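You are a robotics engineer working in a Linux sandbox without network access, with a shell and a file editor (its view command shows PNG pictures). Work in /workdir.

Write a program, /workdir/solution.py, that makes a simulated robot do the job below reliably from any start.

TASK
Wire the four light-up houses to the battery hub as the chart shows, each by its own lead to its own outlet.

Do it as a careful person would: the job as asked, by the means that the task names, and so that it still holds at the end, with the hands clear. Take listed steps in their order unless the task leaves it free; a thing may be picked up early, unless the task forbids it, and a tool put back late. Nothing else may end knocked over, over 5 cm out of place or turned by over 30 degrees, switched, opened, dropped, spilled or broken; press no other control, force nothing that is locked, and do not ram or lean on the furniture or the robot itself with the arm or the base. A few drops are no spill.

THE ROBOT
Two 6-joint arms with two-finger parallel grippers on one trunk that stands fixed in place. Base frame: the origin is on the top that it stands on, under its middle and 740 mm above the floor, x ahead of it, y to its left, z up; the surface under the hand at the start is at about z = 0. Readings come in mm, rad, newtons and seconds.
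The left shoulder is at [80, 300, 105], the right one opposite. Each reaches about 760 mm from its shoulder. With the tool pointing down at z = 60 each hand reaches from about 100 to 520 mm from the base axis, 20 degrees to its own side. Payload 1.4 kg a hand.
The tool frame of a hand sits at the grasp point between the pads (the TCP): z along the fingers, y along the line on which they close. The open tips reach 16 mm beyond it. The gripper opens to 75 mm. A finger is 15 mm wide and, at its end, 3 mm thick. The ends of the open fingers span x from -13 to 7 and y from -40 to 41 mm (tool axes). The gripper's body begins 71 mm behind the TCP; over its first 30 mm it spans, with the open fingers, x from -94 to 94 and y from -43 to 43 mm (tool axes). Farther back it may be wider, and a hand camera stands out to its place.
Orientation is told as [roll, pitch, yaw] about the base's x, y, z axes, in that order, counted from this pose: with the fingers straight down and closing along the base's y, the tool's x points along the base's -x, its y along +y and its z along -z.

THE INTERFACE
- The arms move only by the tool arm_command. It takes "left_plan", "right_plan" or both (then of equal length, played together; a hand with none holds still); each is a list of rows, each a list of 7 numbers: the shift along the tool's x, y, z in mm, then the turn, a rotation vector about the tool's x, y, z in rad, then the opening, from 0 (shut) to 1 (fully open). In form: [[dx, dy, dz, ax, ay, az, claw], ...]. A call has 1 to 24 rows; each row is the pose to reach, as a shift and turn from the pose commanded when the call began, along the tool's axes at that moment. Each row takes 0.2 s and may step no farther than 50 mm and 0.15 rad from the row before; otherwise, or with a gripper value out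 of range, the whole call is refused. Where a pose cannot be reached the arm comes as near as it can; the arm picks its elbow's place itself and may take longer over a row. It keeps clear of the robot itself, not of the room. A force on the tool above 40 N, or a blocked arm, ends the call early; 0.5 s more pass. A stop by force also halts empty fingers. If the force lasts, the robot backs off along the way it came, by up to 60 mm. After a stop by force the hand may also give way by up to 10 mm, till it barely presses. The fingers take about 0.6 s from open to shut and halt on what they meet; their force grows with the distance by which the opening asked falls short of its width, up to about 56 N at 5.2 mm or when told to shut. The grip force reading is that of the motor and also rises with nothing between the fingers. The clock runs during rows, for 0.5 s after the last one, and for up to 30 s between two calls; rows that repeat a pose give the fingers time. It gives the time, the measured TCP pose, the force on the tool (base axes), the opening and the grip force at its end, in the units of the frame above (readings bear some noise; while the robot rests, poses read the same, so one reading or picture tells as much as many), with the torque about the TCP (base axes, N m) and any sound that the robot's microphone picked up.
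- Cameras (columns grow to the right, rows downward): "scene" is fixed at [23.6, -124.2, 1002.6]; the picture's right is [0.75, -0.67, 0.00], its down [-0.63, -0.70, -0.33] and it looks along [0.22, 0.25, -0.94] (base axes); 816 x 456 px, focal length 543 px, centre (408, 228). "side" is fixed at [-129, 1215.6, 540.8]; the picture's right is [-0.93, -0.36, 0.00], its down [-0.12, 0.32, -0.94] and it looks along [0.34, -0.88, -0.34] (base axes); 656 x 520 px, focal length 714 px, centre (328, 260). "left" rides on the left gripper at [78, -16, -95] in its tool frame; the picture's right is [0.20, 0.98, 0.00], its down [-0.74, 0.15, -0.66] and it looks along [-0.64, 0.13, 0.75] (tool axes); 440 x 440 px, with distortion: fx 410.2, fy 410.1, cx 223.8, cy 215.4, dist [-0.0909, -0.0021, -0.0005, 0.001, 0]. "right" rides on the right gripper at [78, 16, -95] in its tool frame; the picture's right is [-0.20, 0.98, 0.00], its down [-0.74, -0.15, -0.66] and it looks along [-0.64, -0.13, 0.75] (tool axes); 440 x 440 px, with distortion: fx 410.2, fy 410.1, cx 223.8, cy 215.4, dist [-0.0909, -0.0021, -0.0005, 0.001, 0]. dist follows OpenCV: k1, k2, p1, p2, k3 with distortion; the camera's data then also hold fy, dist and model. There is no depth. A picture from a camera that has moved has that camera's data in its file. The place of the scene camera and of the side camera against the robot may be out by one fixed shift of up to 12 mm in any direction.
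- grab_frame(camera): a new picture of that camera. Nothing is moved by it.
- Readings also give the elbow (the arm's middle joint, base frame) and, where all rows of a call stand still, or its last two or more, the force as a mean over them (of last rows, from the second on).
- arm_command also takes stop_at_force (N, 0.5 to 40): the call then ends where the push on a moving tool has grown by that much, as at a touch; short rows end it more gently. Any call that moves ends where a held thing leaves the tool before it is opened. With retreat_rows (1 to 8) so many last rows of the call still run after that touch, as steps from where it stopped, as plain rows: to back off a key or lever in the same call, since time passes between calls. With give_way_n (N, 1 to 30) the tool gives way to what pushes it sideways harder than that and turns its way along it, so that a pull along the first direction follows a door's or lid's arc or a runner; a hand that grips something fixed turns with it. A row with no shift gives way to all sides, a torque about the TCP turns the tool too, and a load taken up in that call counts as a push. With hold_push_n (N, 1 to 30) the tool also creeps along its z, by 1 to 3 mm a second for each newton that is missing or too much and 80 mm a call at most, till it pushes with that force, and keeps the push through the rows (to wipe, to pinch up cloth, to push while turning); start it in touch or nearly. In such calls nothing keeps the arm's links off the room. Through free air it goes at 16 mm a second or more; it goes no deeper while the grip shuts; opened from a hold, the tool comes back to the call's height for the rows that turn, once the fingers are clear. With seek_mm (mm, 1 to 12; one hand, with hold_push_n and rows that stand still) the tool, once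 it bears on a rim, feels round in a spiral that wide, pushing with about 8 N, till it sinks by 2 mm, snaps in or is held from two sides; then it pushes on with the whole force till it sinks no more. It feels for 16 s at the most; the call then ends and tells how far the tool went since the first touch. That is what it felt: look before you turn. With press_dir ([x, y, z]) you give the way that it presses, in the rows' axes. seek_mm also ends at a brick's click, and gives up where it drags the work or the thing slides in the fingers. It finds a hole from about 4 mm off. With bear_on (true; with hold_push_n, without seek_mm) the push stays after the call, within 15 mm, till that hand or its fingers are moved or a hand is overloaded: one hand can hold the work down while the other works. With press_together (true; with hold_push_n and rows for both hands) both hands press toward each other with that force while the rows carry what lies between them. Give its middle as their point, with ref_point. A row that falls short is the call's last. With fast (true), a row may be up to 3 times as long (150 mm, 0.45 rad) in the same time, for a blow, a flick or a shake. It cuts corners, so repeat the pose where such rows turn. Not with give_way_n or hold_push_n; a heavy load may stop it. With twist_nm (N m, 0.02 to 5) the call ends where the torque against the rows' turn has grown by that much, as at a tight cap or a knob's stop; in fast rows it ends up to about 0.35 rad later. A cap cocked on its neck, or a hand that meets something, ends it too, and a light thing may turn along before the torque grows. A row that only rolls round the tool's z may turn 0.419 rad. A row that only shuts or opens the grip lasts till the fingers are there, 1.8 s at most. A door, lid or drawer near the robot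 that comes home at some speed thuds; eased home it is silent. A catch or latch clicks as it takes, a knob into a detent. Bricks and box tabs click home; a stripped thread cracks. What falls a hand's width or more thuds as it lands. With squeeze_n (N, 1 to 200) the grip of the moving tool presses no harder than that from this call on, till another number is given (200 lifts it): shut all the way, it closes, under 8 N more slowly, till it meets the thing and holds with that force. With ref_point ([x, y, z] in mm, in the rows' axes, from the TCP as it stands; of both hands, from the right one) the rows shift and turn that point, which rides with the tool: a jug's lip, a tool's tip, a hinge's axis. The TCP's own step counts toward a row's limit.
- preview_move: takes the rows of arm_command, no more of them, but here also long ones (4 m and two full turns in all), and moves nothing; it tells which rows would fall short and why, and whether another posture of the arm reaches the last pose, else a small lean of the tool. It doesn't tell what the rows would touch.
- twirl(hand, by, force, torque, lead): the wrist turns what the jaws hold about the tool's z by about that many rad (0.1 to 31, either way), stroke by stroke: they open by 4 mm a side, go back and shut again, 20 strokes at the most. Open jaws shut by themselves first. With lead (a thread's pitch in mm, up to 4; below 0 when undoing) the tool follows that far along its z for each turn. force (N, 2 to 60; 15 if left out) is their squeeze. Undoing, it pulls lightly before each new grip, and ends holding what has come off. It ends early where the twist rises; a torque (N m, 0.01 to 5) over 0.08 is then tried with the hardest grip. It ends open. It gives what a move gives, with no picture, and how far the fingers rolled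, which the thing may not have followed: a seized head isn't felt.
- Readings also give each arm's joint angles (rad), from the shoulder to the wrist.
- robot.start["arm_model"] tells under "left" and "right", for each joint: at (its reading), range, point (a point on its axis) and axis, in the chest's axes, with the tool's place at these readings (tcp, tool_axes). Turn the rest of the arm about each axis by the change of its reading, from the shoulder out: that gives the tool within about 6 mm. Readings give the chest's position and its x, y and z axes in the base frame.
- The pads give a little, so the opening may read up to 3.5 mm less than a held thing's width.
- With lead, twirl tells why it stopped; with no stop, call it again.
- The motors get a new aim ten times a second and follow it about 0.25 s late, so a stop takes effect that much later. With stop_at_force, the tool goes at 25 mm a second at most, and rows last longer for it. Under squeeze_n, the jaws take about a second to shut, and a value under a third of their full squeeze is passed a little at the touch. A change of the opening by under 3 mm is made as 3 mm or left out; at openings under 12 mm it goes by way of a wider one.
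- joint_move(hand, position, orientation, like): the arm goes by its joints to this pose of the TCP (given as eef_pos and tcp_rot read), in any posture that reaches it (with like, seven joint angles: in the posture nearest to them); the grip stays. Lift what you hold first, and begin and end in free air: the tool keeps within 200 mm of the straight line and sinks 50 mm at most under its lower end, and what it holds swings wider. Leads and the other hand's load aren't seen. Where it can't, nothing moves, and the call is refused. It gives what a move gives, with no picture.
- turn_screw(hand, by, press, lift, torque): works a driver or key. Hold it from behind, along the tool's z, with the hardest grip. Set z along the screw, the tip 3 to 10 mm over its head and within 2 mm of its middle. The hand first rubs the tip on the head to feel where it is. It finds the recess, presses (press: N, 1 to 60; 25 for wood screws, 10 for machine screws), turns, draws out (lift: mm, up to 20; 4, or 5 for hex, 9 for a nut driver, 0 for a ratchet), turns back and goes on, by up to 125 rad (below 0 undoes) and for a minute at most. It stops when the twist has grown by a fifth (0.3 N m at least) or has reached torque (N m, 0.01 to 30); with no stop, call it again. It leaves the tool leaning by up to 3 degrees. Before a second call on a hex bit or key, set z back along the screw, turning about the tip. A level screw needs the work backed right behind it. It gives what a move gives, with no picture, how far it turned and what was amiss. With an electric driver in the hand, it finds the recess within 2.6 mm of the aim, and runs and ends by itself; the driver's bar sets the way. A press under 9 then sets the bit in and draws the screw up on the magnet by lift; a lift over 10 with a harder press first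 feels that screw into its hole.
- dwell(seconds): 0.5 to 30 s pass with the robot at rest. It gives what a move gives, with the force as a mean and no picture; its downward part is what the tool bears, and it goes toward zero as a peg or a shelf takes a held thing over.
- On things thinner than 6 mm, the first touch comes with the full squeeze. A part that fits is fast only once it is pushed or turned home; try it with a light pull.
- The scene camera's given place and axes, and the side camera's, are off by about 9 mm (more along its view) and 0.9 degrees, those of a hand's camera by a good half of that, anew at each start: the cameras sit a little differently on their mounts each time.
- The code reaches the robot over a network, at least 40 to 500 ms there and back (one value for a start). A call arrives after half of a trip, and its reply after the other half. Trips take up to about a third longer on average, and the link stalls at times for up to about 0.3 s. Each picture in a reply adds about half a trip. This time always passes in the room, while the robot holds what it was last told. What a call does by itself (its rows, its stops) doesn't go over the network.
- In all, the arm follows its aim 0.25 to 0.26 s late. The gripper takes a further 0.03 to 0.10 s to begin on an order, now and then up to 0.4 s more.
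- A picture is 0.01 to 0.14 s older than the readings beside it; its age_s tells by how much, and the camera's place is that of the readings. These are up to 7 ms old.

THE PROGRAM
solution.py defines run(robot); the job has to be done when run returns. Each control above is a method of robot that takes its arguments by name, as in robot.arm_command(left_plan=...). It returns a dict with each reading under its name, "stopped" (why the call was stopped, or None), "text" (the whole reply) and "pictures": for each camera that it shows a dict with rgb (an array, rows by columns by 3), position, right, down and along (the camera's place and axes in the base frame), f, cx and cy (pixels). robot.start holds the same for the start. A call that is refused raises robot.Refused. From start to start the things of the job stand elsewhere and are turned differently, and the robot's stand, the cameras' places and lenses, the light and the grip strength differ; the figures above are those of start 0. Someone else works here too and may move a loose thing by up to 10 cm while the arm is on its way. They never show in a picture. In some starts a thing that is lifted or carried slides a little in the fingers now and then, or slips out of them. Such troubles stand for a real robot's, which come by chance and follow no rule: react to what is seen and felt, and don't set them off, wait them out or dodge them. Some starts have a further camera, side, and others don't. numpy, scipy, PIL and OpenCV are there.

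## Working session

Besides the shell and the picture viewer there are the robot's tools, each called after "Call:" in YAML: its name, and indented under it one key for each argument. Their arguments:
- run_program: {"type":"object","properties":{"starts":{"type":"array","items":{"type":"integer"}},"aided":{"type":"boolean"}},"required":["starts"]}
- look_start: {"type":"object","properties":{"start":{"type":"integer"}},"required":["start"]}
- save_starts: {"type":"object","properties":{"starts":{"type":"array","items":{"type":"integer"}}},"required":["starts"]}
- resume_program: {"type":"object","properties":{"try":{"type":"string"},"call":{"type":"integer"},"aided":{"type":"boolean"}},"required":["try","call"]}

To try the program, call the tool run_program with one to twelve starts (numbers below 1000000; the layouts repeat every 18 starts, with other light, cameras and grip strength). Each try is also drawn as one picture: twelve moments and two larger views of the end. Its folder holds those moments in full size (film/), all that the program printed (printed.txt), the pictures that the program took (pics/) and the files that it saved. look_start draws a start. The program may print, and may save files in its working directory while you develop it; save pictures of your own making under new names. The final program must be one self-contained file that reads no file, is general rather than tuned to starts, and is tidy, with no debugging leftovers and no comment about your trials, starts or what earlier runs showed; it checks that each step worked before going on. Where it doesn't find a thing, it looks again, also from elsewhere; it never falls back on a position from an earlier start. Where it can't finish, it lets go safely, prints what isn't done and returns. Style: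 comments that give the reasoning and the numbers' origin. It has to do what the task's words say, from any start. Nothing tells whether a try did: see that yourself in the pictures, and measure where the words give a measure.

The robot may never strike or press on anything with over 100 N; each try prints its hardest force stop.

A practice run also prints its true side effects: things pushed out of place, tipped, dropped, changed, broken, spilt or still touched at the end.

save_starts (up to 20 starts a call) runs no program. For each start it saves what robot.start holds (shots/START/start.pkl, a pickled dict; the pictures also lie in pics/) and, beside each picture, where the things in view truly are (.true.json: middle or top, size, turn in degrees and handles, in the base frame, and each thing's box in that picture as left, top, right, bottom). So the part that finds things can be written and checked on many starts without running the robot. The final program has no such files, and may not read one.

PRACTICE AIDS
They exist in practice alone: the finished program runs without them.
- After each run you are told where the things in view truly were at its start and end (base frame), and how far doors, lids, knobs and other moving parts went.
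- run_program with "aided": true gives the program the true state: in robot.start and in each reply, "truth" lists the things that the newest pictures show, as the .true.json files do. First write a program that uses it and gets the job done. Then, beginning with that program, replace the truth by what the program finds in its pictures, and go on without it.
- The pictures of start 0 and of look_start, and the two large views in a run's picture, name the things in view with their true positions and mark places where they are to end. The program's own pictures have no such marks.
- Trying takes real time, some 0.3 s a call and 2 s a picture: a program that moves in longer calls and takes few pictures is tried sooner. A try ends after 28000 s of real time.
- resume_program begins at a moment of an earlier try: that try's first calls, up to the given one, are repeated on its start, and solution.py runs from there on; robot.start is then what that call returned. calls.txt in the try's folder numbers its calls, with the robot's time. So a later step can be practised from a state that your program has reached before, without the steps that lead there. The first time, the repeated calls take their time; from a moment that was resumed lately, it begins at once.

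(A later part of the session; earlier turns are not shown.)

View /workdir/runs/038_start82/film.png

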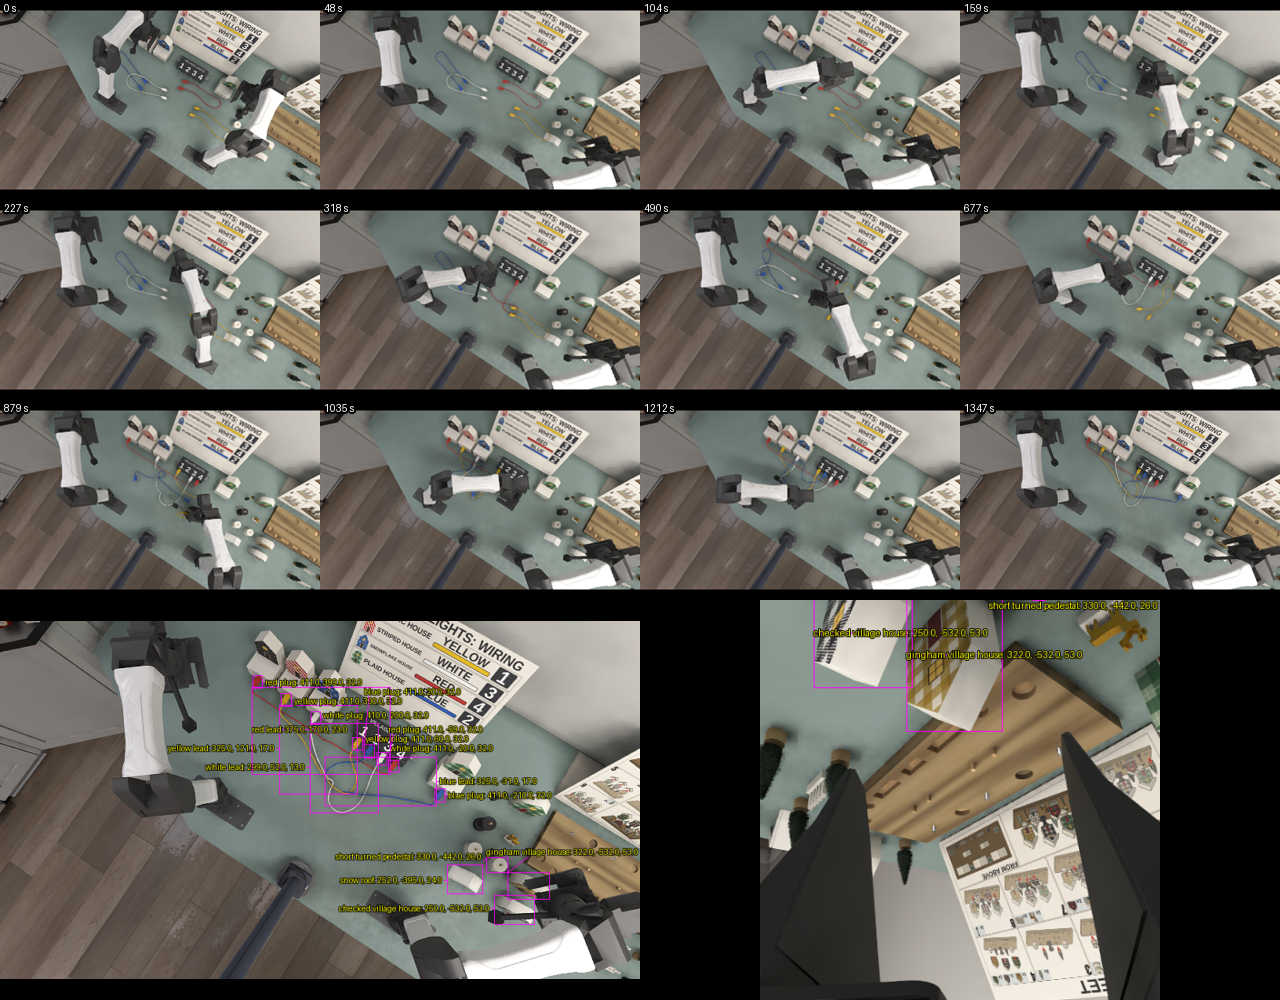

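```bash
cd /workdir; sed -n 40,62p runs/038_start82/log.txt; grep -h -A1 " chart " runs/03[0-8]_*/log.txt | grep -v chart | grep -v '^--' | awk '{$1="";$2="";print}' | sort | uniq -c | sort -k14 | head -100; grep -n "CHART" parts/c_shapes.py parts/a_head.py
```

```text
  111 v12    travel left 1 legs to [301. -25. 281] miss [-0.4  1.   2.9]
  111 v13   chart [591,-171, 41], 0.99, 228)
  111 v13     (1, 3, 2, 0) (1, 2, 0, 3) (1, 0, 3, 2) [0.21 0.65 0]
  114 v13    travel left 1 legs to [291. -19. 263] miss [-1.   2.6 -3. ]
  114 v14   chart [619,-169, 84], 0.98, 241)
  114 v14     (3, 1, 2, 0) (2, 0, 3, 1) (1, 0, 3, 2) [0.4  0.66 0.05]
  117 v14    travel left 1 legs to [310. -49. 273] miss [-0.6  0.2 -2.6]
  117 v15   chart [618,-169, 85], 0.99, 304)
  117 v15     (3, 1, 2, 0) (2, 0, 3, 1) (1, 3, 2, 0) [0.4  1.98 0.68]
  122 v15    travel left 1 legs to [237.  63. 135] miss [1.4 -0.5 -1.7]
  122 v16   hunt yellow [260.   40.    7.5] True
  122 v16     note red [[323,-2,10], 111, 0.95, 50), [369,-1,10], 111, 0.95, 48)]
  122 v16     note yellow [[227,-138, 9], 104, 0.97, 40)]
  122 v16     note white [[266,74,11], -79, 0.92, 85), [225,50,12], -80, 0.84, 72)]
  128 v16    travel left 1 legs to [200. -113.  128] miss [-2.6 -0.1  0.5]
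  128 v17   hunt yellow [220.  -160.     7.5] True
  128 v17     note yellow [[222,-134, 13], 105, 0.97, 72), [269,-139, 13], 105, 0.95, 64)]
  132 v17    travel left 1 legs to [236.  82. 135] miss [1.7  0.6 -1.2]
  132 v18   hunt blue [260.   60.    7.5] True
  132 v18     note red [[322,-2,10], 111, 0.97, 46), [369,-1, 9], 111, 0.94, 44)]
  132 v18     note white [[224,51,11], -80, 0.96, 79), [265,74,12], -80, 0.95, 78)]
  137 v18    travel left 1 legs to [178. 124. 135] miss [-0.9  1.2  1.2]
  137 v19   hunt blue [200.  100.    7.5] True
      1   (3, 1, 0, 2) (2, 0, 3, 1) (1, 3, 2, 0) [0. 1.26 0.7 ]
      1   (3, 1, 0, 2) (2, 0, 3, 1) (1, 3, 2, 0) [0. 1.26 0.77]
      1   (3, 1, 0, 2) (2, 0, 3, 1) (1, 3, 2, 0) [0. 1.29 0.7 ]
      1   (1, 3, 2, 0) (1, 2, 0, 3) (1, 0, 3, 2) [0.21 0.65 0]
      1   (3, 1, 0, 2) (2, 0, 3, 1) (1, 3, 2, 0) [0.22 2.56 1.35]
      1   (3, 1, 0, 2) (2, 0, 3, 1) (1, 3, 2, 0) [0.22 3.86 2.22]
      1   (3, 1, 0, 2) (2, 0, 3, 1) (1, 3, 2, 0) [0.29 2.57 1.18]
      1   (3, 1, 0, 2) (2, 0, 3, 1) (1, 3, 2, 0) [0.29 3.84 1.94]
      1   (3, 0, 1, 2) (2, 0, 3, 1) (1, 3, 2, 0) [0.31 1.25 0]
      1   (3, 1, 0, 2) (2, 0, 3, 1) (1, 3, 2, 0) [0.33 2.6 1.34]
      1   (3, 1, 2, 0) (2, 0, 3, 1) (1, 0, 3, 2) [0.4 0.66 0.05]
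      1   (3, 1, 2, 0) (2, 0, 3, 1) (1, 3, 2, 0) [0.4 1.98 0.68]
      1   (3, 1, 0, 2) (2, 0, 3, 1) (1, 3, 2, 0) [0.54 1.14 0]
      1   (3, 0, 1, 2) (2, 0, 3, 1) (1, 3, 2, 0) [0.55 1.19 0.46]
      1   (3, 0, 1, 2) (2, 0, 3, 1) (1, 3, 2, 0) [0.57 1.25 0.44]
      1   (3, 0, 1, 2) (2, 0, 3, 1) (1, 3, 2, 0) [0.58 1.2 0.77]
      1   (3, 1, 0, 2) (2, 0, 3, 1) (1, 3, 2, 0) [0.6 1.21 0.38]
      1   (3, 0, 1, 2) (2, 0, 3, 1) (1, 3, 2, 0) [0.61 1.24 0.8 ]
      1   (3, 0, 1, 2) (2, 0, 3, 1) (1, 3, 2, 0) [0.62 2.52 0.46]
      1   (3, 2, 0, 1) (2, 0, 3, 1) (2, 3, 1, 0) [0.64 1.29 0]
      1   (3, 2, 0, 1) (2, 0, 3, 1) (1, 3, 2, 0) [0.66 1.23 0.39]
      1   (3, 0, 1, 2) (2, 0, 3, 1) (1, 3, 2, 0) [0.96 1.25 0.38]
      1   (3, 1, 0, 2) (2, 0, 3, 1) (1, 3, 2, 0) [1.01 1.09 0.63]
      1   (3, 0, 1, 2) (2, 0, 3, 1) (1, 3, 2, 0) [1.01 1.24 0.39]
      1   (3, 0, 1, 2) (2, 0, 3, 1) (1, 3, 2, 0) [1.04 1.22 0.49]
      1   (3, 2, 0, 1) (2, 0, 3, 1) (1, 3, 2, 0) [1.05 1.2 0.69]
      1   (3, 0, 1, 2) (2, 0, 3, 1) (1, 3, 2, 0) [1.05 1.22 0.51]
      1   (3, 1, 0, 2) (2, 0, 3, 1) (1, 3, 2, 0) [1.06 1.11 0.46]
      1   (3, 1, 0, 2) (2, 0, 3, 1) (1, 3, 2, 0) [1.06 2.36 0.44]
      1   (3, 1, 0, 2) (2, 0, 3, 1) (1, 3, 2, 0) [1.07 1.1 0.67]
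      1   (3, 1, 0, 2) (2, 0, 3, 1) (1, 3, 2, 0) [1.08 1.17 0.43]
      1   (3, 2, 0, 1) (2, 0, 3, 1) (1, 3, 2, 0) [1.08 1.17 0.44]
      1   (3, 2, 0, 1) (2, 0, 3, 1) (1, 3, 2, 0) [1.1 1.19 0.43]
      1   (3, 0, 1, 2) (2, 0, 3, 1) (1, 3, 2, 0) [1.1 1.22 0.78]
      1   (3, 1, 0, 2) (2, 0, 3, 1) (1, 3, 2, 0) [1.14 1.22 0.39]
      1   (3, 1, 0, 2) (2, 0, 3, 1) (1, 3, 2, 0) [1.16 1.14 0.68]
      1   (3, 1, 0, 2) (2, 0, 3, 1) (1, 3, 2, 0) [1.17 1.22 0.71]
      1   (3, 0, 1, 2) (2, 0, 3, 1) (1, 3, 2, 0) [1.19 1.27 0.74]
      1   (3, 2, 0, 1) (2, 0, 3, 1) (1, 3, 2, 0) [1.2 2.56 0]
      1   (3, 2, 0, 1) (2, 0, 3, 1) (1, 3, 2, 0) [1.2 3.81 1.12]
      1   (3, 2, 0, 1) (2, 0, 3, 1) (1, 3, 2, 0) [1.21 1.21 0.41]
      1   (3, 2, 0, 1) (2, 0, 3, 1) (1, 3, 2, 0) [1.22 1.21 0.43]
      1   (3, 2, 0, 1) (2, 0, 3, 1) (1, 3, 2, 0) [1.22 1.23 0.47]
      1   (3, 2, 0, 1) (2, 0, 3, 1) (1, 3, 2, 0) [1.24 1.16 0.4 ]
      1   (3, 1, 0, 2) (2, 0, 3, 1) (1, 3, 2, 0) [1.24 1.24 0.62]
      1   (3, 2, 0, 1) (2, 0, 3, 1) (1, 3, 2, 0) [1.24 1.25 0.7 ]
      1   (3, 2, 0, 1) (2, 0, 3, 1) (1, 3, 2, 0) [1.27 1.24 0.41]
      1   (3, 2, 0, 1) (2, 0, 3, 1) (1, 3, 2, 0) [1.28 1.25 0.44]
      1   (3, 2, 0, 1) (2, 0, 3, 1) (1, 3, 2, 0) [1.28 1.28 0]
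      1   (3, 1, 0, 2) (2, 0, 3, 1) (1, 3, 2, 0) [1.29 1.22 0.42]
      1   (3, 2, 0, 1) (2, 0, 3, 1) (1, 3, 2, 0) [1.32 1.19 0.44]
      1   (3, 2, 0, 1) (2, 0, 3, 1) (1, 3, 2, 0) [1.32 1.23 0.4 ]
      1   (3, 1, 0, 2) (2, 0, 3, 1) (1, 3, 2, 0) [1.33 1.2 0.64]
      1   (3, 1, 0, 2) (2, 0, 3, 1) (1, 3, 2, 0) [1.33 5.13 2.68]
      1   (3, 1, 0, 2) (2, 0, 3, 1) (1, 3, 2, 0) [1.34 1.28 0.41]
      1   (3, 2, 0, 1) (2, 0, 3, 1) (3, 1, 2, 0) [1.37 1.19 0]
      1   (3, 2, 0, 1) (2, 0, 3, 1) (1, 3, 2, 0) [1.37 1.26 0.41]
      1   (3, 2, 0, 1) (2, 0, 3, 1) (3, 1, 2, 0) [1.38 1.15 0]
      1   (3, 1, 0, 2) (2, 0, 3, 1) (1, 3, 2, 0) [1.38 1.25 0.42]
      1   (3, 2, 0, 1) (2, 0, 3, 1) (1, 3, 2, 0) [1.38 1.28 0.44]
      1   (3, 2, 0, 1) (2, 0, 3, 1) (1, 3, 2, 0) [1.41 1.27 0]
      1   (3, 2, 0, 1) (2, 0, 3, 1) (1, 3, 2, 0) [1.44 1.26 0.63]
      1   (3, 1, 0, 2) (2, 0, 3, 1) (1, 3, 2, 0) [1.54 5.11 2.61]
      1   (3, 2, 0, 1) (2, 0, 3, 1) (1, 3, 2, 0) [1.96 2.53 0]
      1   (3, 2, 0, 1) (2, 0, 3, 1) (1, 3, 2, 0) [1.96 3.76 1.16]
      1   (3, 2, 0, 1) (2, 0, 3, 1) (1, 3, 2, 0) [2.82 2.3 0.28]
      1   (3, 2, 0, 1) (2, 0, 3, 1) (1, 3, 2, 0) [2.82 2.53 0]
      1   (3, 2, 0, 1) (2, 0, 3, 1) (1, 3, 2, 0) [2.82 3.5 0.64]
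      1   (3, 2, 0, 1) (2, 0, 3, 1) (1, 3, 2, 0) [2.82 3.8 1.19]
      1   (3, 2, 0, 1) (2, 0, 3, 1) (1, 3, 2, 0) [2.91 2.41 0.28]
      1   (3, 2, 0, 1) (2, 0, 3, 1) (1, 3, 2, 0) [2.91 3.58 0.62]
parts/c_shapes.py:172:CHART_ROWS = np.outer(np.arange(4), Z * 50.0)
parts/c_shapes.py:174:CHART_SQUARE, CHART_BAR = (0, 0, 24.8, 19.8), (107.1, -11.8, 73.9, 6.3)
parts/c_shapes.py:175:CHART_NAME, CHART_ICON = (280, 0, 65, 19), (369, -7, 13, 12.5)
parts/c_shapes.py:184:CHART_LINES = [Lines([s for row in CHART_ROWS for s in loop(patch(row, *field)[[0, 2, 3, 1]], -X)], gap=gap)
parts/c_shapes.py:185:               for field, gap in ((CHART_SQUARE, 4), (CHART_BAR, 10))]
parts/c_shapes.py:186:CHART_DIGITS = {n: Lines(digit_edges(n, Z * -16.3, Z * 33)) for n in DIGITS}
parts/c_shapes.py:191:    return [lines(view, pose) for lines in CHART_LINES]
```

```bash
cd /workdir && cat dev/t_multi.py dev/fake.py; python3 dev/t_multi.py 4 400 038_start82:0,1,4,8,13,14,15,16
```

```text
exec(open('/workdir/dev/lib.py').read())
# usage: cols size run:ids run:ids
cols=int(sys.argv[1]);size=int(sys.argv[2]);ims=[];tags=[]
for a in sys.argv[3:]:
    run,ids=a.split(':');pick=[]
    for s in ids.split(','): pick+=list(range(int(s.split('-')[0]),int(s.split('-')[1])+1)) if '-' in s else [int(s)]
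    R=raw_views(run)
    for i in pick:
        ims.append(R[i][1][...,::-1].copy());tags.append(run[:3]+'/'+run[9:]+' '+R[i][0])
tile(ims,cols,'/workdir/dev/t.png',size,tags)
exec(open('/workdir/dev/lib.py').read())
exec(open('/workdir/dev/layouts.py').read().split('\n',1)[1].split("if __name__")[0])
class FakeRobot:
    def __init__(s,n): s.start=pickle.load(open(f'/workdir/shots/{n}/start.pkl','rb'))
HUBY={0:100,2:50,11:50,14:290}
def fake_job(n):
    job=Job(FakeRobot(n));room=job.room;hy=HUBY.get(n,0)
    room.hub=Fixture(hub_shape);room.hub.pose=Pose([425,hy,0])
    for c,dy,num in (('red',200,4),('white',300,3),('yellow',400,1),('blue',-210,2)):
        h=Fixture(house_shape);h.pose=Pose([425,hy+dy,0]);room.houses.append(h)
        room.sockets+=[Socket(f'outlet {num}',room.hub,outlet(num),c),Socket('its house',h,Z*SOCKET_Z,c)]
    room.span=(hy-325,hy+515)
    T=layout(n)
    for t in T:
        if t['name'].endswith('plug'):
            c=t['name'].split()[0];L=[l for l in T if l['name']==c+' lead']
            if not L: continue
            K=np.array(L[0]['corners']);p=np.array(t['centre']);k=K[np.linalg.norm(K-p,axis=1).argmin()];d=p-k
            if norm(d)>30: d=p-np.array(L[0]['centre'])
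            if all(norm(q.pose.p-p)>5 for q in room.plugs): room.plugs.append(Plug(c,level([p[0],p[1],7.5],np.arctan2(d[1],d[0]))))
    for l in T:
        if l['name'].endswith('lead'):
            K=np.array(l['corners']);pts=strung(np.vstack([K,K[:1]]),3)
            room.cords[l['name'].split()[0]][np.linalg.norm(room.cells[:,None,:2]-pts[:,:2],axis=2).min(axis=1)<4]=1
    return job
```

View /workdir/dev/t.png

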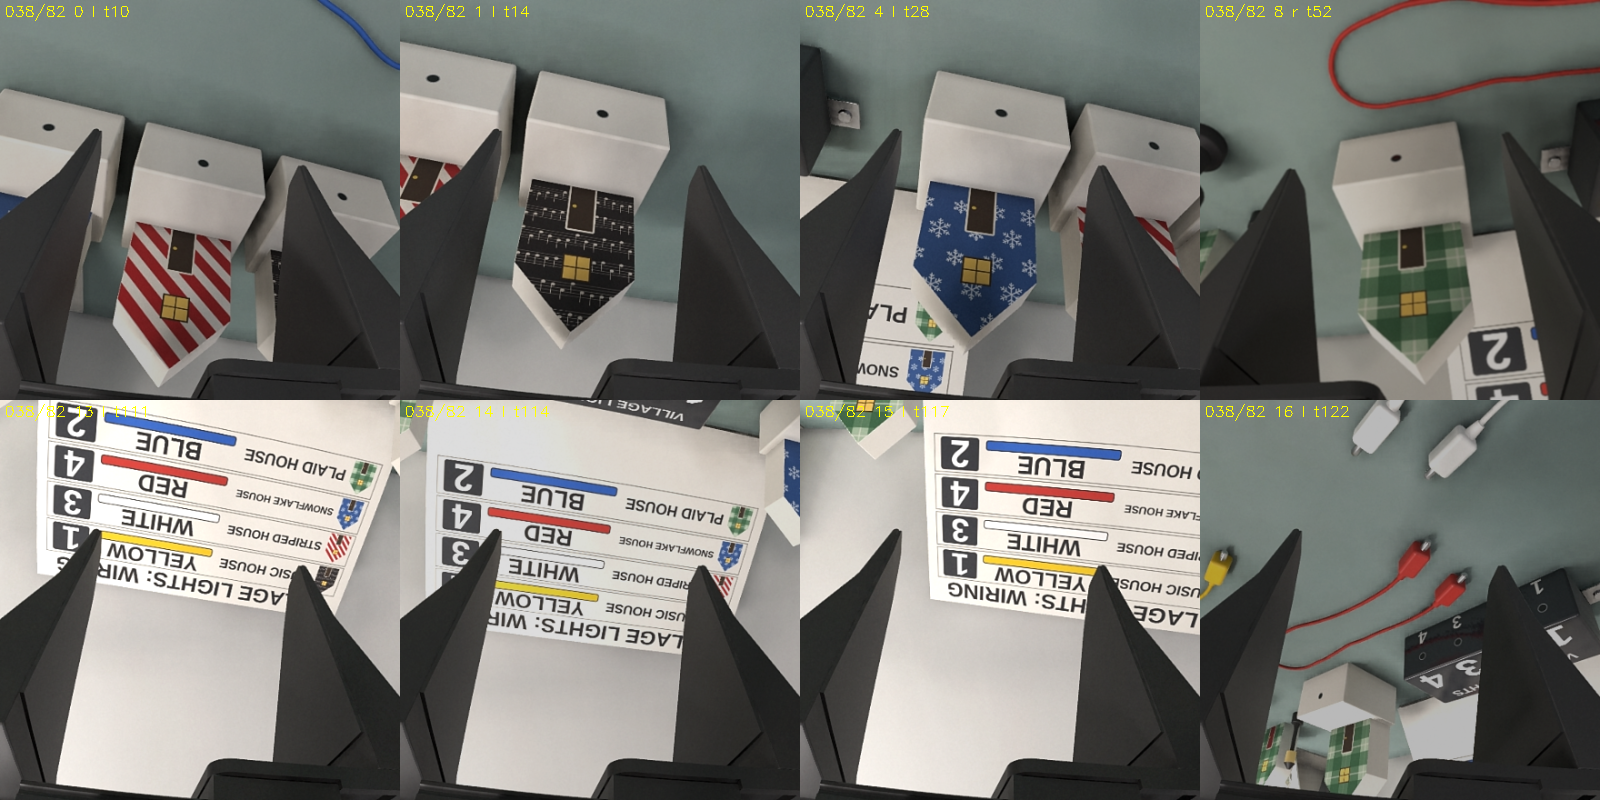

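```bash
cd /workdir && sed -n 1,191p parts/c_shapes.py; cat dev/lib.py
```

```text
# ---------------------------------------------------------------- the things' shapes
# All sizes were measured in hand-camera pictures, scaled by the plug's 15 mm.

def box(low, high):
    return np.array(list(itertools.product(*zip(low, high))), float)


def circle(centre, radius, count=16):
    """Round the x axis, anticlockwise as seen from -x."""
    angle = np.arange(count) * 2 * np.pi / count
    return np.c_[np.zeros(count), -np.cos(angle), np.sin(angle)] * radius + centre


def rounded_box(half, radius):
    ways = np.array([w for w in itertools.product(range(4), repeat=3) if max(w) == 3], float)
    ways /= np.linalg.norm(ways, axis=1, keepdims=True)
    return np.vstack([signs * (np.array(half) - radius + radius * ways) for signs in box([-1] * 3, [1] * 3)])


# A plug's frame lies in the middle of its body, x along the pin.
PLUG_HALF, PLUG_FRONT, PIN_TIP = 7.5, 14.0, 23.0
CORD_LENGTH = 470.0
# How far the pin is in. Its detent is met at 3 mm and gives way at 5.6 at the latest.
PIN_LENGTH, PIN_ENTERED, PIN_HOME = PIN_TIP - PLUG_FRONT, 1.8, 7.3
PLUG_BODY = rounded_box((PLUG_FRONT, PLUG_HALF, PLUG_HALF), 3.1)
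PLUG_PIN = np.vstack([circle(X * PLUG_FRONT, 2.6), circle(X * (PIN_TIP - 1.3), 2.6), circle(X * (PIN_TIP - 0.3), 2)])
PLUG_BOOT = np.vstack([circle(-X * PLUG_FRONT, 4.0), circle(-X * 23, 2.7)])


def plug_shape(colour, edge=leaving):
    """A loose plug: the outlines of its body, its boot and its metal pin."""
    def shape(view, pose):
        boot, normal = silhouette(view, pose, PLUG_BOOT, 2, [PLUG_BODY])
        flank = boot[:, 0] > -22.5      # the cord goes on from the boot's end
        return [(*silhouette(view, pose, PLUG_BODY, 2.5, [PLUG_BOOT, PLUG_PIN]), edge(colour)),
                (boot[flank], normal[flank], edge(colour)),
                (*silhouette(view, pose, PLUG_PIN, 1.5, [PLUG_BODY]), contrast)]
    return shape


def seated_shape(colour):
    """A plug in its socket; a plinth or the hub lies behind most of its outline."""
    def shape(view, pose):
        boot, normal = silhouette(view, pose, PLUG_BOOT, 2, [PLUG_BODY])
        flank = boot[:, 0] > -22.5
        return [(*silhouette(view, pose, PLUG_BODY, 2, [PLUG_BOOT]), bounding(colour)),
                (boot[flank], normal[flank], bounding(colour))]
    return shape


def held_shape(colour, tool):
    """The outline of a plug's body between the fingers, but for what the finger
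    on the camera's side hides."""
    def shape(view, pose):
        finger = min((tool.at(tip) for tip in finger_parts(14)[:2]), key=lambda tip: norm(tip[0] - view.pose.p))
        return [(*silhouette(view, pose, PLUG_BODY, 1.5, [PLUG_BOOT, pose.inv().at(finger)]), bounding(colour))]
    return shape


def finger_parts(width):
    """Both fingers in the tool's frame, each as a tip and a root: flat on the
    camera's side, wedge-shaped ahead and outside."""
    knee = [(7, 1, -11), (7, 7.6, -11), (-28.4, 0.8, -11), (-28.4, 3, -11)]
    tip = [(7, -0.1, 16), (7, 2.9, 16), (-2.8, -0.1, 16), (-10.7, 0.1, 10.8)]
    root = [(7, 22.8, -47.4), (1.8, 27.8, -54.7), (1.8, 2.7, -54.7), (-60, 1.7, -50), (-60, 8, -50)]
    return [(np.array(part + knee) + Y * width / 2) * [1, side, 1] for part in (tip, root) for side in (-1, 1)]


FINGER_RAILS = box((-50, -100, -80), (8, 100, -66))


def strung(corners, gap=9):
    """Points along a line through these corners."""
    corners = np.array(corners, float)
    return np.vstack([np.linspace(a, b, int(norm(b - a) / gap) + 2) for a, b in zip(corners, corners[1:])])


def hand_points(mount, width):
    """Points on the edges of a hand, in its tool frame: the fingers with the
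    beak that stands out ahead of them, the body, the wrist and the camera."""
    finger = strung([(-10, 5, -11), (-45, 28, -55), (-94, 28, -55), (-94, 0, -52), (-70, 8, -44), (-47, 5, -33),
                     (-10.7, 1, 10.8), (-2.8, 0, 16), (7, 2.9, 16), (7, 7.6, -11), (7, 22.8, -47), (2, 28, -55),
                     (-45, 28, -55)]) + Y * width / 2
    body = strung([(8, 0, -71), (8, 43, -71), (-94, 43, -71), (-94, 0, -71), (-80, 35, -130), (-140, 35, -130),
                   (-140, 35, -200), (-90, 45, -270), (-10, 45, -270), (-12, 35, -85)], 15)
    camera = np.vstack([mount.at(box((-13, -13, -26), (13, 13, 0))), strung([mount.p - 12 * Z, (-12, 0, -110)], 15)])
    return np.vstack([finger, finger * [1, -1, 1], body, body * [1, -1, 1], camera])


def finger_shape(width):
    parts = finger_parts(width)

    def shape(view, pose):
        groups = []
        for k, part in enumerate(parts):
            points, normal = silhouette(view, pose, part, 2, [parts[(k + 2) % 4]])
            groups.append((points[points[:, 2] > -32], -normal[points[:, 2] > -32], darker))
        return groups
    return shape


# The digits printed on the hub and the chart, 100 high: x, y of their outlines.
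DIGITS = {
    1: [[36, 0, 36, 15, 13, 15, 13, 100, -5, 100, -30, 84, -30, 68, -6, 83, -6, 15, -31, 15, -31, 0]],
    2: [[35, 0, 35, 16, -12, 16, -4, 26, 23, 50, 31, 63, 33, 71, 32, 82, 29, 89, 21, 96, 9, 101, -10, 101,
         -21, 96, -29, 89, -35, 73, -14, 72, -10, 82, 0, 86, 10, 82, 13, 71, 7, 60, -19, 36, -31, 22,
         -35, 14, -35, 0]],
    3: [[29, 9, 35, 23, 34, 34, 27, 46, 11, 51, 23, 56, 30, 64, 33, 75, 30, 86, 24, 94, 13, 100, -6, 101,
         -18, 98, -30, 89, -35, 74, -15, 73, -12, 81, -5, 85, 3, 85, 9, 82, 12, 74, 11, 67, 5, 60, -11, 59,
         -11, 43, 1, 42, 10, 39, 14, 33, 14, 25, 9, 17, 0, 15, -12, 18, -17, 29, -37, 27, -35, 19, -29, 8,
         -15, 0, 5, -1, 23, 4]],
    4: [[26, 20, 40, 20, 40, 35, 26, 35, 26, 100, 4, 100, -38, 35, -38, 20, 7, 20, 7, 0, 26, 0],
        [7, 35, -22, 35, 8, 82]],
}


def digit_outlines(digit, foot, up):
    """A digit that stands on foot and reads from -x; up is as long as it is high."""
    outlines = [np.reshape(outline, (-1, 2)) / 100 for outline in DIGITS[digit]]
    return [foot - np.outer(o[:, 0], Y * norm(up)) + np.outer(o[:, 1], up) for o in outlines]


def digit_edges(digit, foot, up):
    return [s for o in digit_outlines(digit, foot, up) for s in loop(o, np.cross(-Y, up) / norm(up))]


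# The frames of the hub and the houses lie on the table under the middle of the
# face with the sockets; x points into that face.
SOCKET_Z, FIXTURE_TOP = 32.0, 50.0
OUTLET_GAP, HUB_HALF, HUB_DEPTH = 40.0, 84.0, 68.0
PLINTH_HALF, PLINTH_DEPTH = 42.0, 84.0
FRONT_X, FRONT_HALF, EAVES_Z, RIDGE_Z = 49.8, 35.0, 112.0, 147.0


def outlet(number):
    return np.array([0, (2.5 - number) * OUTLET_GAP, SOCKET_Z])


HUB_LINES = [
    Lines([s for n in DIGITS for s in digit_edges(n, outlet(n) + [0, 0.3, -28.4], Z * 13.6)]),
    Lines([s for n in DIGITS for s in digit_edges(n, outlet(n) + [4.3, 0.1, 18], X * 28.9)], gap=3),
    Lines([s for n in DIGITS for s in loop(circle(outlet(n), 3.55, 24), -X)], thin_line)]


def hub_shape(view, pose):
    """The small digits, the large ones on top and the outlets' rings."""
    return [lines(view, pose) for lines in HUB_LINES]


def on_front(*corners):
    return [(FRONT_X, y, z) for y, z in corners]


PLINTH = box((0, -PLINTH_HALF, 1.5), (PLINTH_DEPTH, PLINTH_HALF, FIXTURE_TOP - 0.15))
HOUSE_LINES = [
    Lines(loop(circle(Z * SOCKET_Z, 3.3, 24)[::-1], -X), gap=0.8),
    Lines([(*on_front((-FRONT_HALF, 49.85), (FRONT_HALF, 49.85)), Z)], gap=2.5),
    Lines(loop(on_front((-7.7, 50), (7.7, 50), (7.7, 83.1), (-7.7, 83.1)), -X)[1:]
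          + loop(on_front((7.4, 102), (-7.4, 102), (-7.4, 116.6), (7.4, 116.6)), -X), gap=2.5)]


def house_shape(view, pose):
    """The socket, the foot of the house's front, its door and window, and the plinth."""
    points, normal = silhouette(view, pose, PLINTH, 4)
    near = points[:, 0] < 30     # farther back, neighbours and the chart lie behind it
    return [lines(view, pose) for lines in HOUSE_LINES] + [(points[near], normal[near], darker)]


# The chart's frame lies in its lowest number's square, x into the card, z up
# along it. The card leans back by 0.5 rad, about 210 mm behind the hub's face.
CHART_ROWS = np.outer(np.arange(4), Z * 50.0)
# The fields of a row: their middle's y and z, and their half sizes.
CHART_SQUARE, CHART_BAR = (0, 0, 24.8, 19.8), (107.1, -11.8, 73.9, 6.3)
CHART_NAME, CHART_ICON = (280, 0, 65, 19), (369, -7, 13, 12.5)


def patch(centre, y, z, half_y, half_z, count=2):
    """A grid of points over an upright rectangle."""
    return np.array([(0, y + a * half_y, z + b * half_z) for a in np.linspace(-1, 1, count)
                     for b in np.linspace(-1, 1, count)]) + centre


CHART_LINES = [Lines([s for row in CHART_ROWS for s in loop(patch(row, *field)[[0, 2, 3, 1]], -X)], gap=gap)
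               for field, gap in ((CHART_SQUARE, 4), (CHART_BAR, 10))]
CHART_DIGITS = {n: Lines(digit_edges(n, Z * -16.3, Z * 33)) for n in DIGITS}


def chart_shape(view, pose):
    """The dark squares with the outlets' numbers and the bars in the leads' colours."""
    return [lines(view, pose) for lines in CHART_LINES]
import glob,json,pickle,sys,os,time
for f in sorted(glob.glob('/workdir/parts/*.py')): exec(compile(open(f).read(),f,'exec'))
sys.path.insert(0,'/workdir/dev')
from tile import tile
np.set_printoptions(suppress=True,precision=2,linewidth=170)
def loadpic(f):
    j=json.load(open(f[:-4]+'.json'));j['rgb']=cv2.imread(f)[...,::-1].copy();return j
def tool_of(r,side): return Pose(r[side+'_eef_pos'],Rotation.from_euler('xyz',r[side+'_tcp_rot']).as_matrix()@TOOL_DOWN)
def draw(view,items,z=2,crop=None,mask=True):
    im=np.clip(view.rgb,0,255).astype(np.uint8)[...,::-1].copy()
    if mask: im[(view.free<.5)&(cv2.dilate(view.free,np.ones((3,3)))>.5)]=(255,128,0)
    pts=[]
    for shape,pose in items:
        f=find_edges(view,shape(view,pose),pose,2)
        if f is None: continue
        P,n,t,tr,g=f;uv=view.project(pose.at(P));pts+=list(zip(uv,(tr>.5)&(abs(((uv-t)*n).sum(1))<1)))
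    lo=np.zeros(2,int)
    if crop and pts:
        U=np.array([p[0] for p in pts]);lo=np.maximum(U.min(0)-crop,0).astype(int);hi=(U.max(0)+crop).astype(int);im=im[lo[1]:hi[1],lo[0]:hi[0]]
    im=cv2.resize(im,None,fx=z,fy=z,interpolation=cv2.INTER_CUBIC)
    for q,o in pts: cv2.circle(im,tuple(((q-lo+.5)*z).astype(int).tolist()),1,(0,255,0) if o else (255,0,255),-1)
    return im
def joint_cal(items,make,params,free,iters=4,reach=2.5):
    """items: [view,pose,extra]; refine poses and the shape's parameters together"""
    for it in range(iters):
        H=np.zeros((len(free),len(free)));b=np.zeros(len(free));sup=[]
        for item in items:
            v,pose,ex=item;sh=make(ex,**params);fit=fit_shape(v,sh,pose,spread_of([50,50,50,.1,.1,.1]),(reach,2));item[1]=pose=fit.pose;sup.append(fit.support)
            P,n,t,tr,g=find_edges(v,sh(v,pose),pose,reach);W=pose.at(P);uv=v.project(W);m=((uv-t)*n).sum(1)
            G=np.stack([((v.project(W+.1*e)-uv)*n).sum(1)/.1 for e in (X,Y,Z)],1);G=np.c_[G,np.cross(W-pose.p,G)]
            D=[]
            for k in free:
                g2=make(ex,**dict(params,**{k:params[k]+.1}))(v,pose);d=np.zeros(len(P))
                for gi,(P2,n2,_) in enumerate(g2):
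                    s=g==gi
                    if not s.any() or not len(P2): continue
                    u2=v.project(pose.at(P2));j=(np.linalg.norm(uv[s][:,None]-u2,axis=2)+20*(1-n[s]@n2.T)).argmin(1)
                    d[s]=np.clip(((u2[j]-uv[s])*(n[s]+n2[j])/2).sum(1)/.1,-8,8)
                D.append(d)
            D=np.array(D).T;w=tr/(1+(m/.6)**2);A=G.T@(G*w[:,None])+np.diag([1e-4]*3+[50]*3);B=G.T@(D*w[:,None]);Ai=np.linalg.inv(A)
            H+=D.T@(D*w[:,None])-B.T@Ai@B;b+=D.T@(w*m)-B.T@Ai@(G.T@(w*m))
        st=-np.linalg.solve(H+np.eye(len(free))*.5,b)
        for k,s in zip(free,st): params[k]=round(float(params[k]+np.clip(s,-1,1)),2)
        print(params,'support',np.round(np.mean(sup),3),np.round(np.min(sup),2))
    return params
def load_run(pattern,tag=None):
    out=[]
    for f in sorted(glob.glob('/workdir/runs/'+pattern+'/pics.pkl')):
        for p in pickle.load(open(f,'rb')):
            p['run']=f.split('/')[-2]
            if tag is None or p['tag']==tag: out.append(p)
    return out
EYES={}
def view_of(p):
    key=(p['run'],p['side']);mount=Pose(*p['mount'])
    if key not in EYES:
        EYES[key]=find_camera(loadpic(f'/workdir/runs/{key[0]}/pics/000_{key[1]}.png'),mount,75.)
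        if EYES[key] is None:
            q=[q for q in load_run(p['run'],'finger') if q['side']==p['side']][0];EYES[key]=find_camera(q,mount,q['width']);print('start picture failed',key)
    tool=camera_pose(p)@mount.inv();v=View(p,tool@EYES[key]);v.tool=tool;v.width=p['width']
    w0=v;v=v.hiding([tool.at(q) for q in finger_parts(v.width)+[FINGER_RAILS]],2);v.whole=w0
    return v
COL=['red','yellow','blue','white']
def log(*a,when=True): pass
def raw_views(run):
    f=open(f'/workdir/runs/{run}/views.pkl','rb');out=[]
    while True:
        try: x=pickle.load(f)
        except Exception: return out
        out+=x if isinstance(x,list) else [x]
def load_views(run,pick=None):
    out=[];R=raw_views(run)
    for tag,rgb,cp,cR,tp,tR,f,c,dist,w in (R if pick is None else [R[i] for i in pick if i<len(R)]):
        v=View(dict(rgb=rgb,f=f[0],fy=f[1],cx=c[0]+.5,cy=c[1]+.5,dist=dist),Pose(cp,cR));v.tool=Pose(tp,tR);v.width=w;v.tag=tag
        w0=v;v=v.hiding([v.tool.at(q) for q in finger_parts(w)+[FINGER_RAILS]],2);v.whole=w0;out.append(v)
    return out
def sheet(run,cols=4,pick=None,size=None):
    V=load_views(run,pick)
    tile([v.rgb.clip(0,255).astype(np.uint8)[...,::-1].copy() for v in V],cols,'/workdir/dev/t.png',size,[v.tag for v in V])
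```

```bash
cd /workdir && cat parts/a_head.py parts/b_view.py
```

```text
"""Wires the four light-up houses to the battery hub as the chart shows.

The hands' cameras do all the seeing: the hand and the things show in one picture,
so the arms' errors drop out where it matters.

1. Survey: find the hub and the houses, learn the arms' errors from them, and read
   from the chart which house takes which lead and which outlet.
2. Lead by lead: move other plugs from where its cord will lie, then take each of its
   plugs, line the pin up by sight, feel it in and push it home. A plug that lies
   awkwardly is laid down anew, or drawn into the open by its cord.
3. Look at all eight sockets once more, push again what is not home, and park.

Each step checks its result. One that fails raises Trouble; the hand then lays down
what it holds, and the next step is chosen afresh from what is seen.

Lengths are in mm, angles in rad, forces in N; places are in the base frame
unless a comment says otherwise.
"""
import contextlib
import copy
import functools
import itertools

import cv2
import numpy as np
from scipy.ndimage import gaussian_filter1d
from scipy.spatial.transform import Rotation

# ---------------------------------------------------------------- geometry

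X, Y, Z = np.eye(3)
TOOL_DOWN = np.diag([-1.0, 1.0, -1.0])      # tool axes at roll = pitch = yaw = 0


def rot(vector):
    return cv2.Rodrigues(np.asarray(vector, float))[0]


def rotvec(matrix):
    return Rotation.from_matrix(matrix).as_rotvec()


def norm(vector):
    return float(np.linalg.norm(vector))


def distances(points, point):
    return np.linalg.norm(points - point, axis=-1)


def wrap(angle):
    return (angle + np.pi) % (2 * np.pi) - np.pi


def cheapest_first(options):
    """Options are tuples that begin with a cost."""
    return sorted(options, key=lambda option: option[0])


class Pose:
    """A place p and axes R (columns); a @ b chains two poses."""

    def __init__(self, p=(0, 0, 0), R=None):
        self.p = np.array(p, float)
        self.R = np.eye(3) if R is None else np.array(R, float)

    def __matmul__(self, other):
        return Pose(self.p + self.R @ other.p, self.R @ other.R)

    def inv(self):
        return Pose(-self.R.T @ self.p, self.R.T)

    def at(self, points):
        return np.asarray(points, float) @ self.R.T + self.p

    def moved(self, shift):
        return Pose(self.p + shift, self.R)

    def toward(self, other, part):
        return Pose(self.p + part * (other.p - self.p),
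                    rot(part * rotvec(other.R @ self.R.T)) @ self.R)

    @property
    def heading(self):
        return float(np.arctan2(self.R[1, 0], self.R[0, 0]))


def level(p, heading):
    return Pose(p, rot(Z * heading))


# ---------------------------------------------------------------- pictures

def sample(image, uv):
    """The image's values at the pixel places uv (any shape, last axis 2)."""
    uv = np.asarray(uv, np.float32)
    grid = uv.reshape(-1, uv.shape[-2] if uv.ndim > 1 else 1, 2)
    out = cv2.remap(image, grid[..., 0], grid[..., 1], cv2.INTER_LINEAR,
                    borderMode=cv2.BORDER_CONSTANT, borderValue=0)
    return out.reshape(uv.shape[:-1] + image.shape[2:])


def ramp(value, low, high):
    return np.clip((value - low) / (high - low), 0, 1)


def camera_pose(picture):
    u, _, v = np.linalg.svd(np.array([picture[k] for k in ("right", "down", "along")], float))
    return Pose(picture["position"], (u @ v).T)


class View:
    """One picture with its camera; colours are told against the green table,
    which takes out each camera's brightness and colour cast."""

    def __init__(self, picture, pose=None):
        self.pose = pose or camera_pose(picture)
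        self.f = np.array([picture["f"], picture.get("fy", picture["f"])], float)
        self.c = np.array([picture["cx"], picture["cy"]], float) - 0.5
        self.dist = np.array(picture.get("dist", np.zeros(5)), float)
        self.rgb = np.asarray(picture["rgb"], np.float32)[..., :3]
        self.free = np.zeros(self.rgb.shape[:2], np.float32)    # 0 where hidden
        self.free[2:-2, 2:-2] = 1
        log = np.log(cv2.GaussianBlur(self.rgb, (0, 0), 0.8) + 4)
        red, blue, light = log[..., 0] - log[..., 1], log[..., 2] - log[..., 1], log[..., 1]
        # The table is the commonest mid-bright colour that lacks red.
        table = (red > -0.3) & (red < -0.045) & (abs(blue + 0.04) < 0.13) & (light > 4.1)
        grid = np.moveaxis(np.mgrid[:table.shape[1]:20, :table.shape[0]:20], 0, -1)
        table &= cv2.resize(self.on_level(grid, 0)[..., 0].T, table.shape[::-1]) < 500      # not the wall behind it
        if table.sum() > 500:
            tone = [np.median(v[table]) for v in (red, blue, light)]
        else:
            tone = [-0.1, -0.04, 4.8]
        self.red, self.blue, self.light = red - tone[0], blue - tone[1], light - tone[2]
        self.rgb = self.rgb * np.float32(125 / np.exp(tone[2]))
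        self.maps, self.slopes = {}, None       # worked out when first needed
        # Of a hand's view: the arm, its joint angles, the tool's pose, and the view with the fingers not hidden.
        self.arm = self.q = self.tool = self.whole = None

    def project(self, points):
        local = (np.asarray(points, float) - self.pose.p) @ self.pose.R
        depth = np.maximum(local[..., 2], 1)
        x, y = local[..., 0] / depth, local[..., 1] / depth
        k1, k2, p1, p2, k3 = self.dist
        r = np.minimum(x * x + y * y, 1.5)
        gain = 1 + r * (k1 + r * (k2 + r * k3))
        return np.stack([x * gain + 2 * p1 * x * y + p2 * (r + 2 * x * x),
                         y * gain + 2 * p2 * x * y + p1 * (r + 2 * y * y)], -1) * self.f + self.c

    def ray(self, uv):
        lens = np.array([[self.f[0], 0, self.c[0]], [0, self.f[1], self.c[1]], [0, 0, 1]])
        flat = cv2.undistortPoints(np.asarray(uv, float).reshape(-1, 1, 2), lens, self.dist)[:, 0]
        return (np.c_[flat, np.ones(len(flat))] @ self.pose.R.T).reshape(np.shape(uv)[:-1] + (3,))

    def on_level(self, uv, z):
        """Where the rays through uv meet the height z."""
        ray = self.ray(uv)
        return self.pose.p + ray * (z - self.pose.p[2]) / np.minimum(ray[..., 2:], -0.02)

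    def scale(self, point):
        """Pixels per mm at a point."""
        return self.f[0] / max((point - self.pose.p) @ self.pose.R[:, 2], 1)

    def sees(self, points):
        return sample(self.free, self.project(points)) > 0.9

    def hiding(self, parts, margin):
        """This view without what lies behind these convex parts."""
        view = copy.copy(self)
        view.free, view.slopes = self.free.copy(), None
        for part in parts:
            hull = cv2.convexHull(np.clip(self.project(part), -3000, 3000).round().astype(np.int32))
            cv2.fillConvexPoly(view.free, hull, 0)
            cv2.polylines(view.free, [hull], True, 0, 2 * margin)
        return view

    def strands(self, colour):
        """The likeness for cords. The table may look white in the hand's shadow, but
        a white cord is lighter than what lies round it."""
        if colour != "white":
            return self.likeness(colour)
        if "strands" not in self.maps:
            self.maps["strands"] = self.likeness(colour) * ramp(self.light - cv2.blur(self.light, (41, 41)), 0.03, 0.15)
        return self.maps["strands"]

    def likeness(self, colour):
        """0 to 1 for each pixel. In logs against the table, (red, blue) is about
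        (1.2, -0.1) for red, (0.35, -1.3) for yellow, (-0.4, 0.6) for blue and
        (0.15, 0) for white, in light and in shade."""
        if colour not in self.maps:
            red, blue, light = self.red, self.blue, self.light
            if colour == "red":
                like = ramp(red, 0.4, 0.8) * ramp(blue, -0.9, -0.6)
            elif colour == "yellow":
                like = ramp(blue, -0.4, -0.8) * ramp(red, 0.9, 0.7)
            elif colour == "blue":
                like = ramp(blue, 0.18, 0.4) * ramp(red, 0.05, -0.1)
            else:
                like = (ramp(red + 0.12 * np.clip(light, 0, 1), 0.04, 0.11) * ramp(red, 0.42, 0.3)
                        * ramp(abs(blue), 0.28, 0.17) * ramp(light, -0.6, -0.35))
            self.maps[colour] = like.astype(np.float32)
        return self.maps[colour]


# ---------------------------------------------------------------- fitting a shape to edges
# A shape gives, for a view and a pose, groups of (points in its own frame,
# their normals in the picture, a scorer). A scorer rates each step of the
# profiles that run along the normals, half a pixel apart.

def slope(profile, order=1):
    return gaussian_filter1d(profile, 1.4, axis=1, order=order, mode="nearest") * 2 ** order


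def contrast(view, uv):
    return np.linalg.norm(slope(sample(view.rgb, uv)), axis=2) / 1.7


def darker(view, uv):
    change = slope(sample(view.rgb, uv))
    return np.linalg.norm(change, axis=2) / 1.7 * (change @ [1, 0.5, 0.5] < 0)


def thin_line(view, uv):
    return np.maximum(-slope(sample(view.rgb, uv).mean(axis=2), 2), 0)


def leaving(colour):
    """Scores edges at which this colour ends."""
    def scorer(view, uv):
        like = sample(view.likeness(colour), uv)
        drop = -gaussian_filter1d(like, 3.0, axis=1, order=1, mode="nearest") * 7.5
        return contrast(view, uv) * ramp(drop, 0.05, 0.6)
    return scorer


def bounding(colour):
    """Scores any edge, but rather one that has this colour on its inner side:
    in the hand's shadow a plug may lose its colour."""
    def scorer(view, uv):
        like = sample(view.likeness(colour), uv)
        inner, outer = (like[:, np.clip(np.arange(like.shape[1]) + k, 0, like.shape[1] - 1)] for k in (-5, 5))
        return contrast(view, uv) * (0.4 + 0.3 * inner + 0.5 * ramp(inner - outer, 0, 0.6))
    return scorer


class Lines:
    """Printed or moulded edges: segments (from, to, a direction to the dark side)."""

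    def __init__(self, segments, scorer=darker, gap=1.5):
        rows = []
        for a, b, dark in segments:
            a, b = np.array(a, float), np.array(b, float)
            count = max(1, round(norm(b - a) / gap))
            rows += [(a + (b - a) * (k + 0.5) / count, (b - a) / norm(b - a), dark) for k in range(count)]
        self.points, self.along, self.dark = (np.array(v, float) for v in zip(*rows))
        self.scorer = scorer

    def __call__(self, view, pose):
        uv, ahead, aside = (view.project(pose.at(self.points + 0.2 * v)) for v in (0, self.along, self.dark))
        normal = (ahead - uv)[:, ::-1] * [1, -1]
        normal /= np.linalg.norm(normal, axis=1, keepdims=True) + 1e-9
        normal *= np.sign(((aside - uv) * normal).sum(axis=1, keepdims=True))
        return self.points, normal, self.scorer


def loop(corners, facing):
    """The segments of a closed outline, light inside if it runs anticlockwise
    as seen from the side that it faces."""
    corners = np.asarray(corners, float)
    return [(a, b, np.cross(b - a, facing) / norm(b - a)) for a, b in zip(corners, np.roll(corners, -1, axis=0))]


def silhouette(view, pose, part, gap=2.5, behind=()):
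    """Points and normals along the outline of a convex part, without those
    that fall on the parts named in behind."""
    def hull(vertices):
        uv = view.project(pose.at(vertices)).astype(np.float32)
        order = cv2.convexHull(uv, returnPoints=False)[:, 0]
        order = np.r_[order, order[0]]
        return uv[order].astype(float), vertices[order]

    def normals(uv):
        normal = np.diff(uv, axis=0)[:, ::-1] * [1, -1]
        return normal / (np.linalg.norm(normal, axis=1, keepdims=True) + 1e-9)

    uv, vertices = hull(part)
    length = np.r_[0, np.cumsum(np.linalg.norm(np.diff(uv, axis=0), axis=1) + 1e-9)]
    steps = np.arange(length[-1] * 1e-4, length[-1], max(gap, length[-1] / 400))
    side = np.searchsorted(length, steps) - 1
    share = ((steps - length[side]) / np.diff(length)[side])[:, None]
    points = vertices[side] + share * (vertices[side + 1] - vertices[side])
    places = uv[side] + share * (uv[side + 1] - uv[side])
    keep = np.ones(len(steps), bool)
    for other in behind:
        rim = hull(other)[0]
        out = normals(rim)
        keep &= (places @ out.T - (rim[:-1] * out).sum(axis=1)).max(axis=1) > 1.5
    return points[keep], normals(uv)[side][keep]


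def find_edges(view, groups, pose, reach):
    """For each visible point of a shape: the best edge within reach pixels."""
    steps = np.arange(-reach - 3, reach + 3.1, 0.5)
    found = []
    for number, (points, normal, scorer) in enumerate(groups):
        uv = view.project(pose.at(points))
        seen = sample(view.free, uv) > 0.9 if len(uv) else np.zeros(0, bool)
        if not seen.any():
            continue
        points, normal, uv = points[seen], normal[seen], uv[seen]
        path = uv[:, None] + steps[:, None] * normal[:, None]
        beside = 0.6 * normal[:, None, ::-1] * [1, -1]
        score = (scorer(view, path + beside) + scorer(view, path - beside)) / 2
        peak = (score >= np.roll(score, 1, 1)) & (score >= np.roll(score, -1, 1)) & (abs(steps) <= reach)
        rating = np.sqrt(score) * peak * sample(view.free, path) * np.exp(-0.5 * (steps / reach) ** 2)
        rows, best = np.arange(len(uv)), rating.argmax(axis=1).clip(1, len(steps) - 2)
        a, b, c = (score[rows, best + k] for k in (-1, 0, 1))
        offset = steps[best] + 0.5 * np.clip((a - c) / (2 * (a - 2 * b + c) - 1e-9), -1, 1)
        # Grain makes slopes of up to 2 grey levels a pixel.
        trust = ramp(b, 1.5, 5) * (rating[rows, best] > 0)
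        found.append((points, normal, uv + offset[:, None] * normal, trust, np.full(len(uv), number)))
    return [np.concatenate(v) for v in zip(*found)] if found else None


class Fit:
    """A fitted pose. count: visible points; support: the share of them that lie
    on an edge; shares: the same for each group; spread: the pose's covariance."""

    def __init__(self, pose, count=0, support=0.0, shares=None, spread=None):
        self.pose, self.count, self.support = pose, count, support
        self.shares, self.spread = shares or {}, spread
        # Of a loose plug: its merit from 0 to 1, its pose end for end, and how much worse that fits.
        self.rating, self.reverse, self.sureness = 0.0, None, 0.0


def spread_of(errors, axes=np.eye(3)):
    """The covariance of a pose with these standard errors (3 shifts, 3 turns)."""
    frame = np.kron(np.eye(2), axes)
    return frame @ np.diag(np.square(errors)) @ frame.T


def fit_shape(view, shape, guess, spread, reaches=(6, 4, 3, 2, 2), begin=None):
    """Robust least squares on the edges, weighed against a guess and its spread."""
    prior = np.linalg.inv(spread)
    pose = begin or guess
    for reach in reaches:
        found = find_edges(view, shape(view, pose), pose, reach)
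        if found is None:
            return Fit(guess)
        points, normal, target, trust, group = found
        for _ in range(4):
            world = pose.at(points)
            uv = view.project(world)
            miss = ((uv - target) * normal).sum(axis=1)
            gain = np.stack([((view.project(world + 0.1 * e) - uv) * normal).sum(axis=1) / 0.1
                             for e in (X, Y, Z)], axis=1)
            gain = np.c_[gain, np.cross(world - pose.p, gain)]
            # Neighbouring points err alike, so each counts as if 0.7 px off.
            weight = trust / (1 + (miss / (0.3 * reach)) ** 2) / 0.7 ** 2
            info = gain.T @ (gain * weight[:, None]) + prior
            astray = np.r_[pose.p - guess.p, rotvec(pose.R @ guess.R.T)]
            step = -np.linalg.solve(info, gain.T @ (weight * miss) + prior @ astray)
            pose = Pose(pose.p + step[:3], rot(step[3:]) @ pose.R)
    good = trust * (abs(miss) < 1.0)
    shares = {int(g): float(good[group == g].mean()) for g in np.unique(group)}
    return Fit(pose, len(good), float(good.mean()), shares, np.linalg.inv(info))


def slide(view, shape, pose, radius, step=2):
    """Slides a shape's light-to-dark edges over the picture by up to radius
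    pixels. Gives the best score and the shift in pixels."""
    if view.slopes is None:
        grey = cv2.GaussianBlur(np.log(view.rgb @ np.float32([0.6, 0.3, 0.1]) + 25), (0, 0), 1.3)
        dx, dy = cv2.Sobel(grey, -1, 1, 0) / 8, cv2.Sobel(grey, -1, 0, 1) / 8
        size = np.hypot(dx, dy) + 1e-6
        layers = []
        for angle in np.arange(12) * np.pi / 6:
            agree = ramp(-(dx * np.cos(angle) + dy * np.sin(angle)) / size, 0.6, 0.9)
            layer = (ramp(size, 0.008, 0.04) * agree * view.free).astype(np.float32)
            layers.append(np.pad(cv2.GaussianBlur(cv2.dilate(layer, np.ones((3, 3))), (0, 0), 1.0), 1))
        view.slopes = np.array(layers)
    layers = view.slopes
    groups = [g for g in shape(view, pose) if g[2] is not thin_line]
    points, normal = (np.concatenate([g[k] for g in groups]) for k in (0, 1))
    every = max(1, len(points) // 150)
    uv = view.project(pose.at(points[::every])).round().astype(int) + 1
    layer = np.round(np.arctan2(normal[::every, 1], normal[::every, 0]) * 6 / np.pi).astype(int) % 12
    shifts = np.arange(-radius, radius + 1, step)
    cols = np.clip(uv[:, 0, None] + shifts, 0, layers.shape[2] - 1)
    rows = np.clip(uv[:, 1, None] + shifts, 0, layers.shape[1] - 1)
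    score = layers[layer[:, None, None], rows[:, :, None], cols[:, None, :]].mean(axis=0)
    row, col = np.unravel_index(score.argmax(), score.shape)
    return float(score[row, col]), np.array([shifts[col], shifts[row]], float)
```

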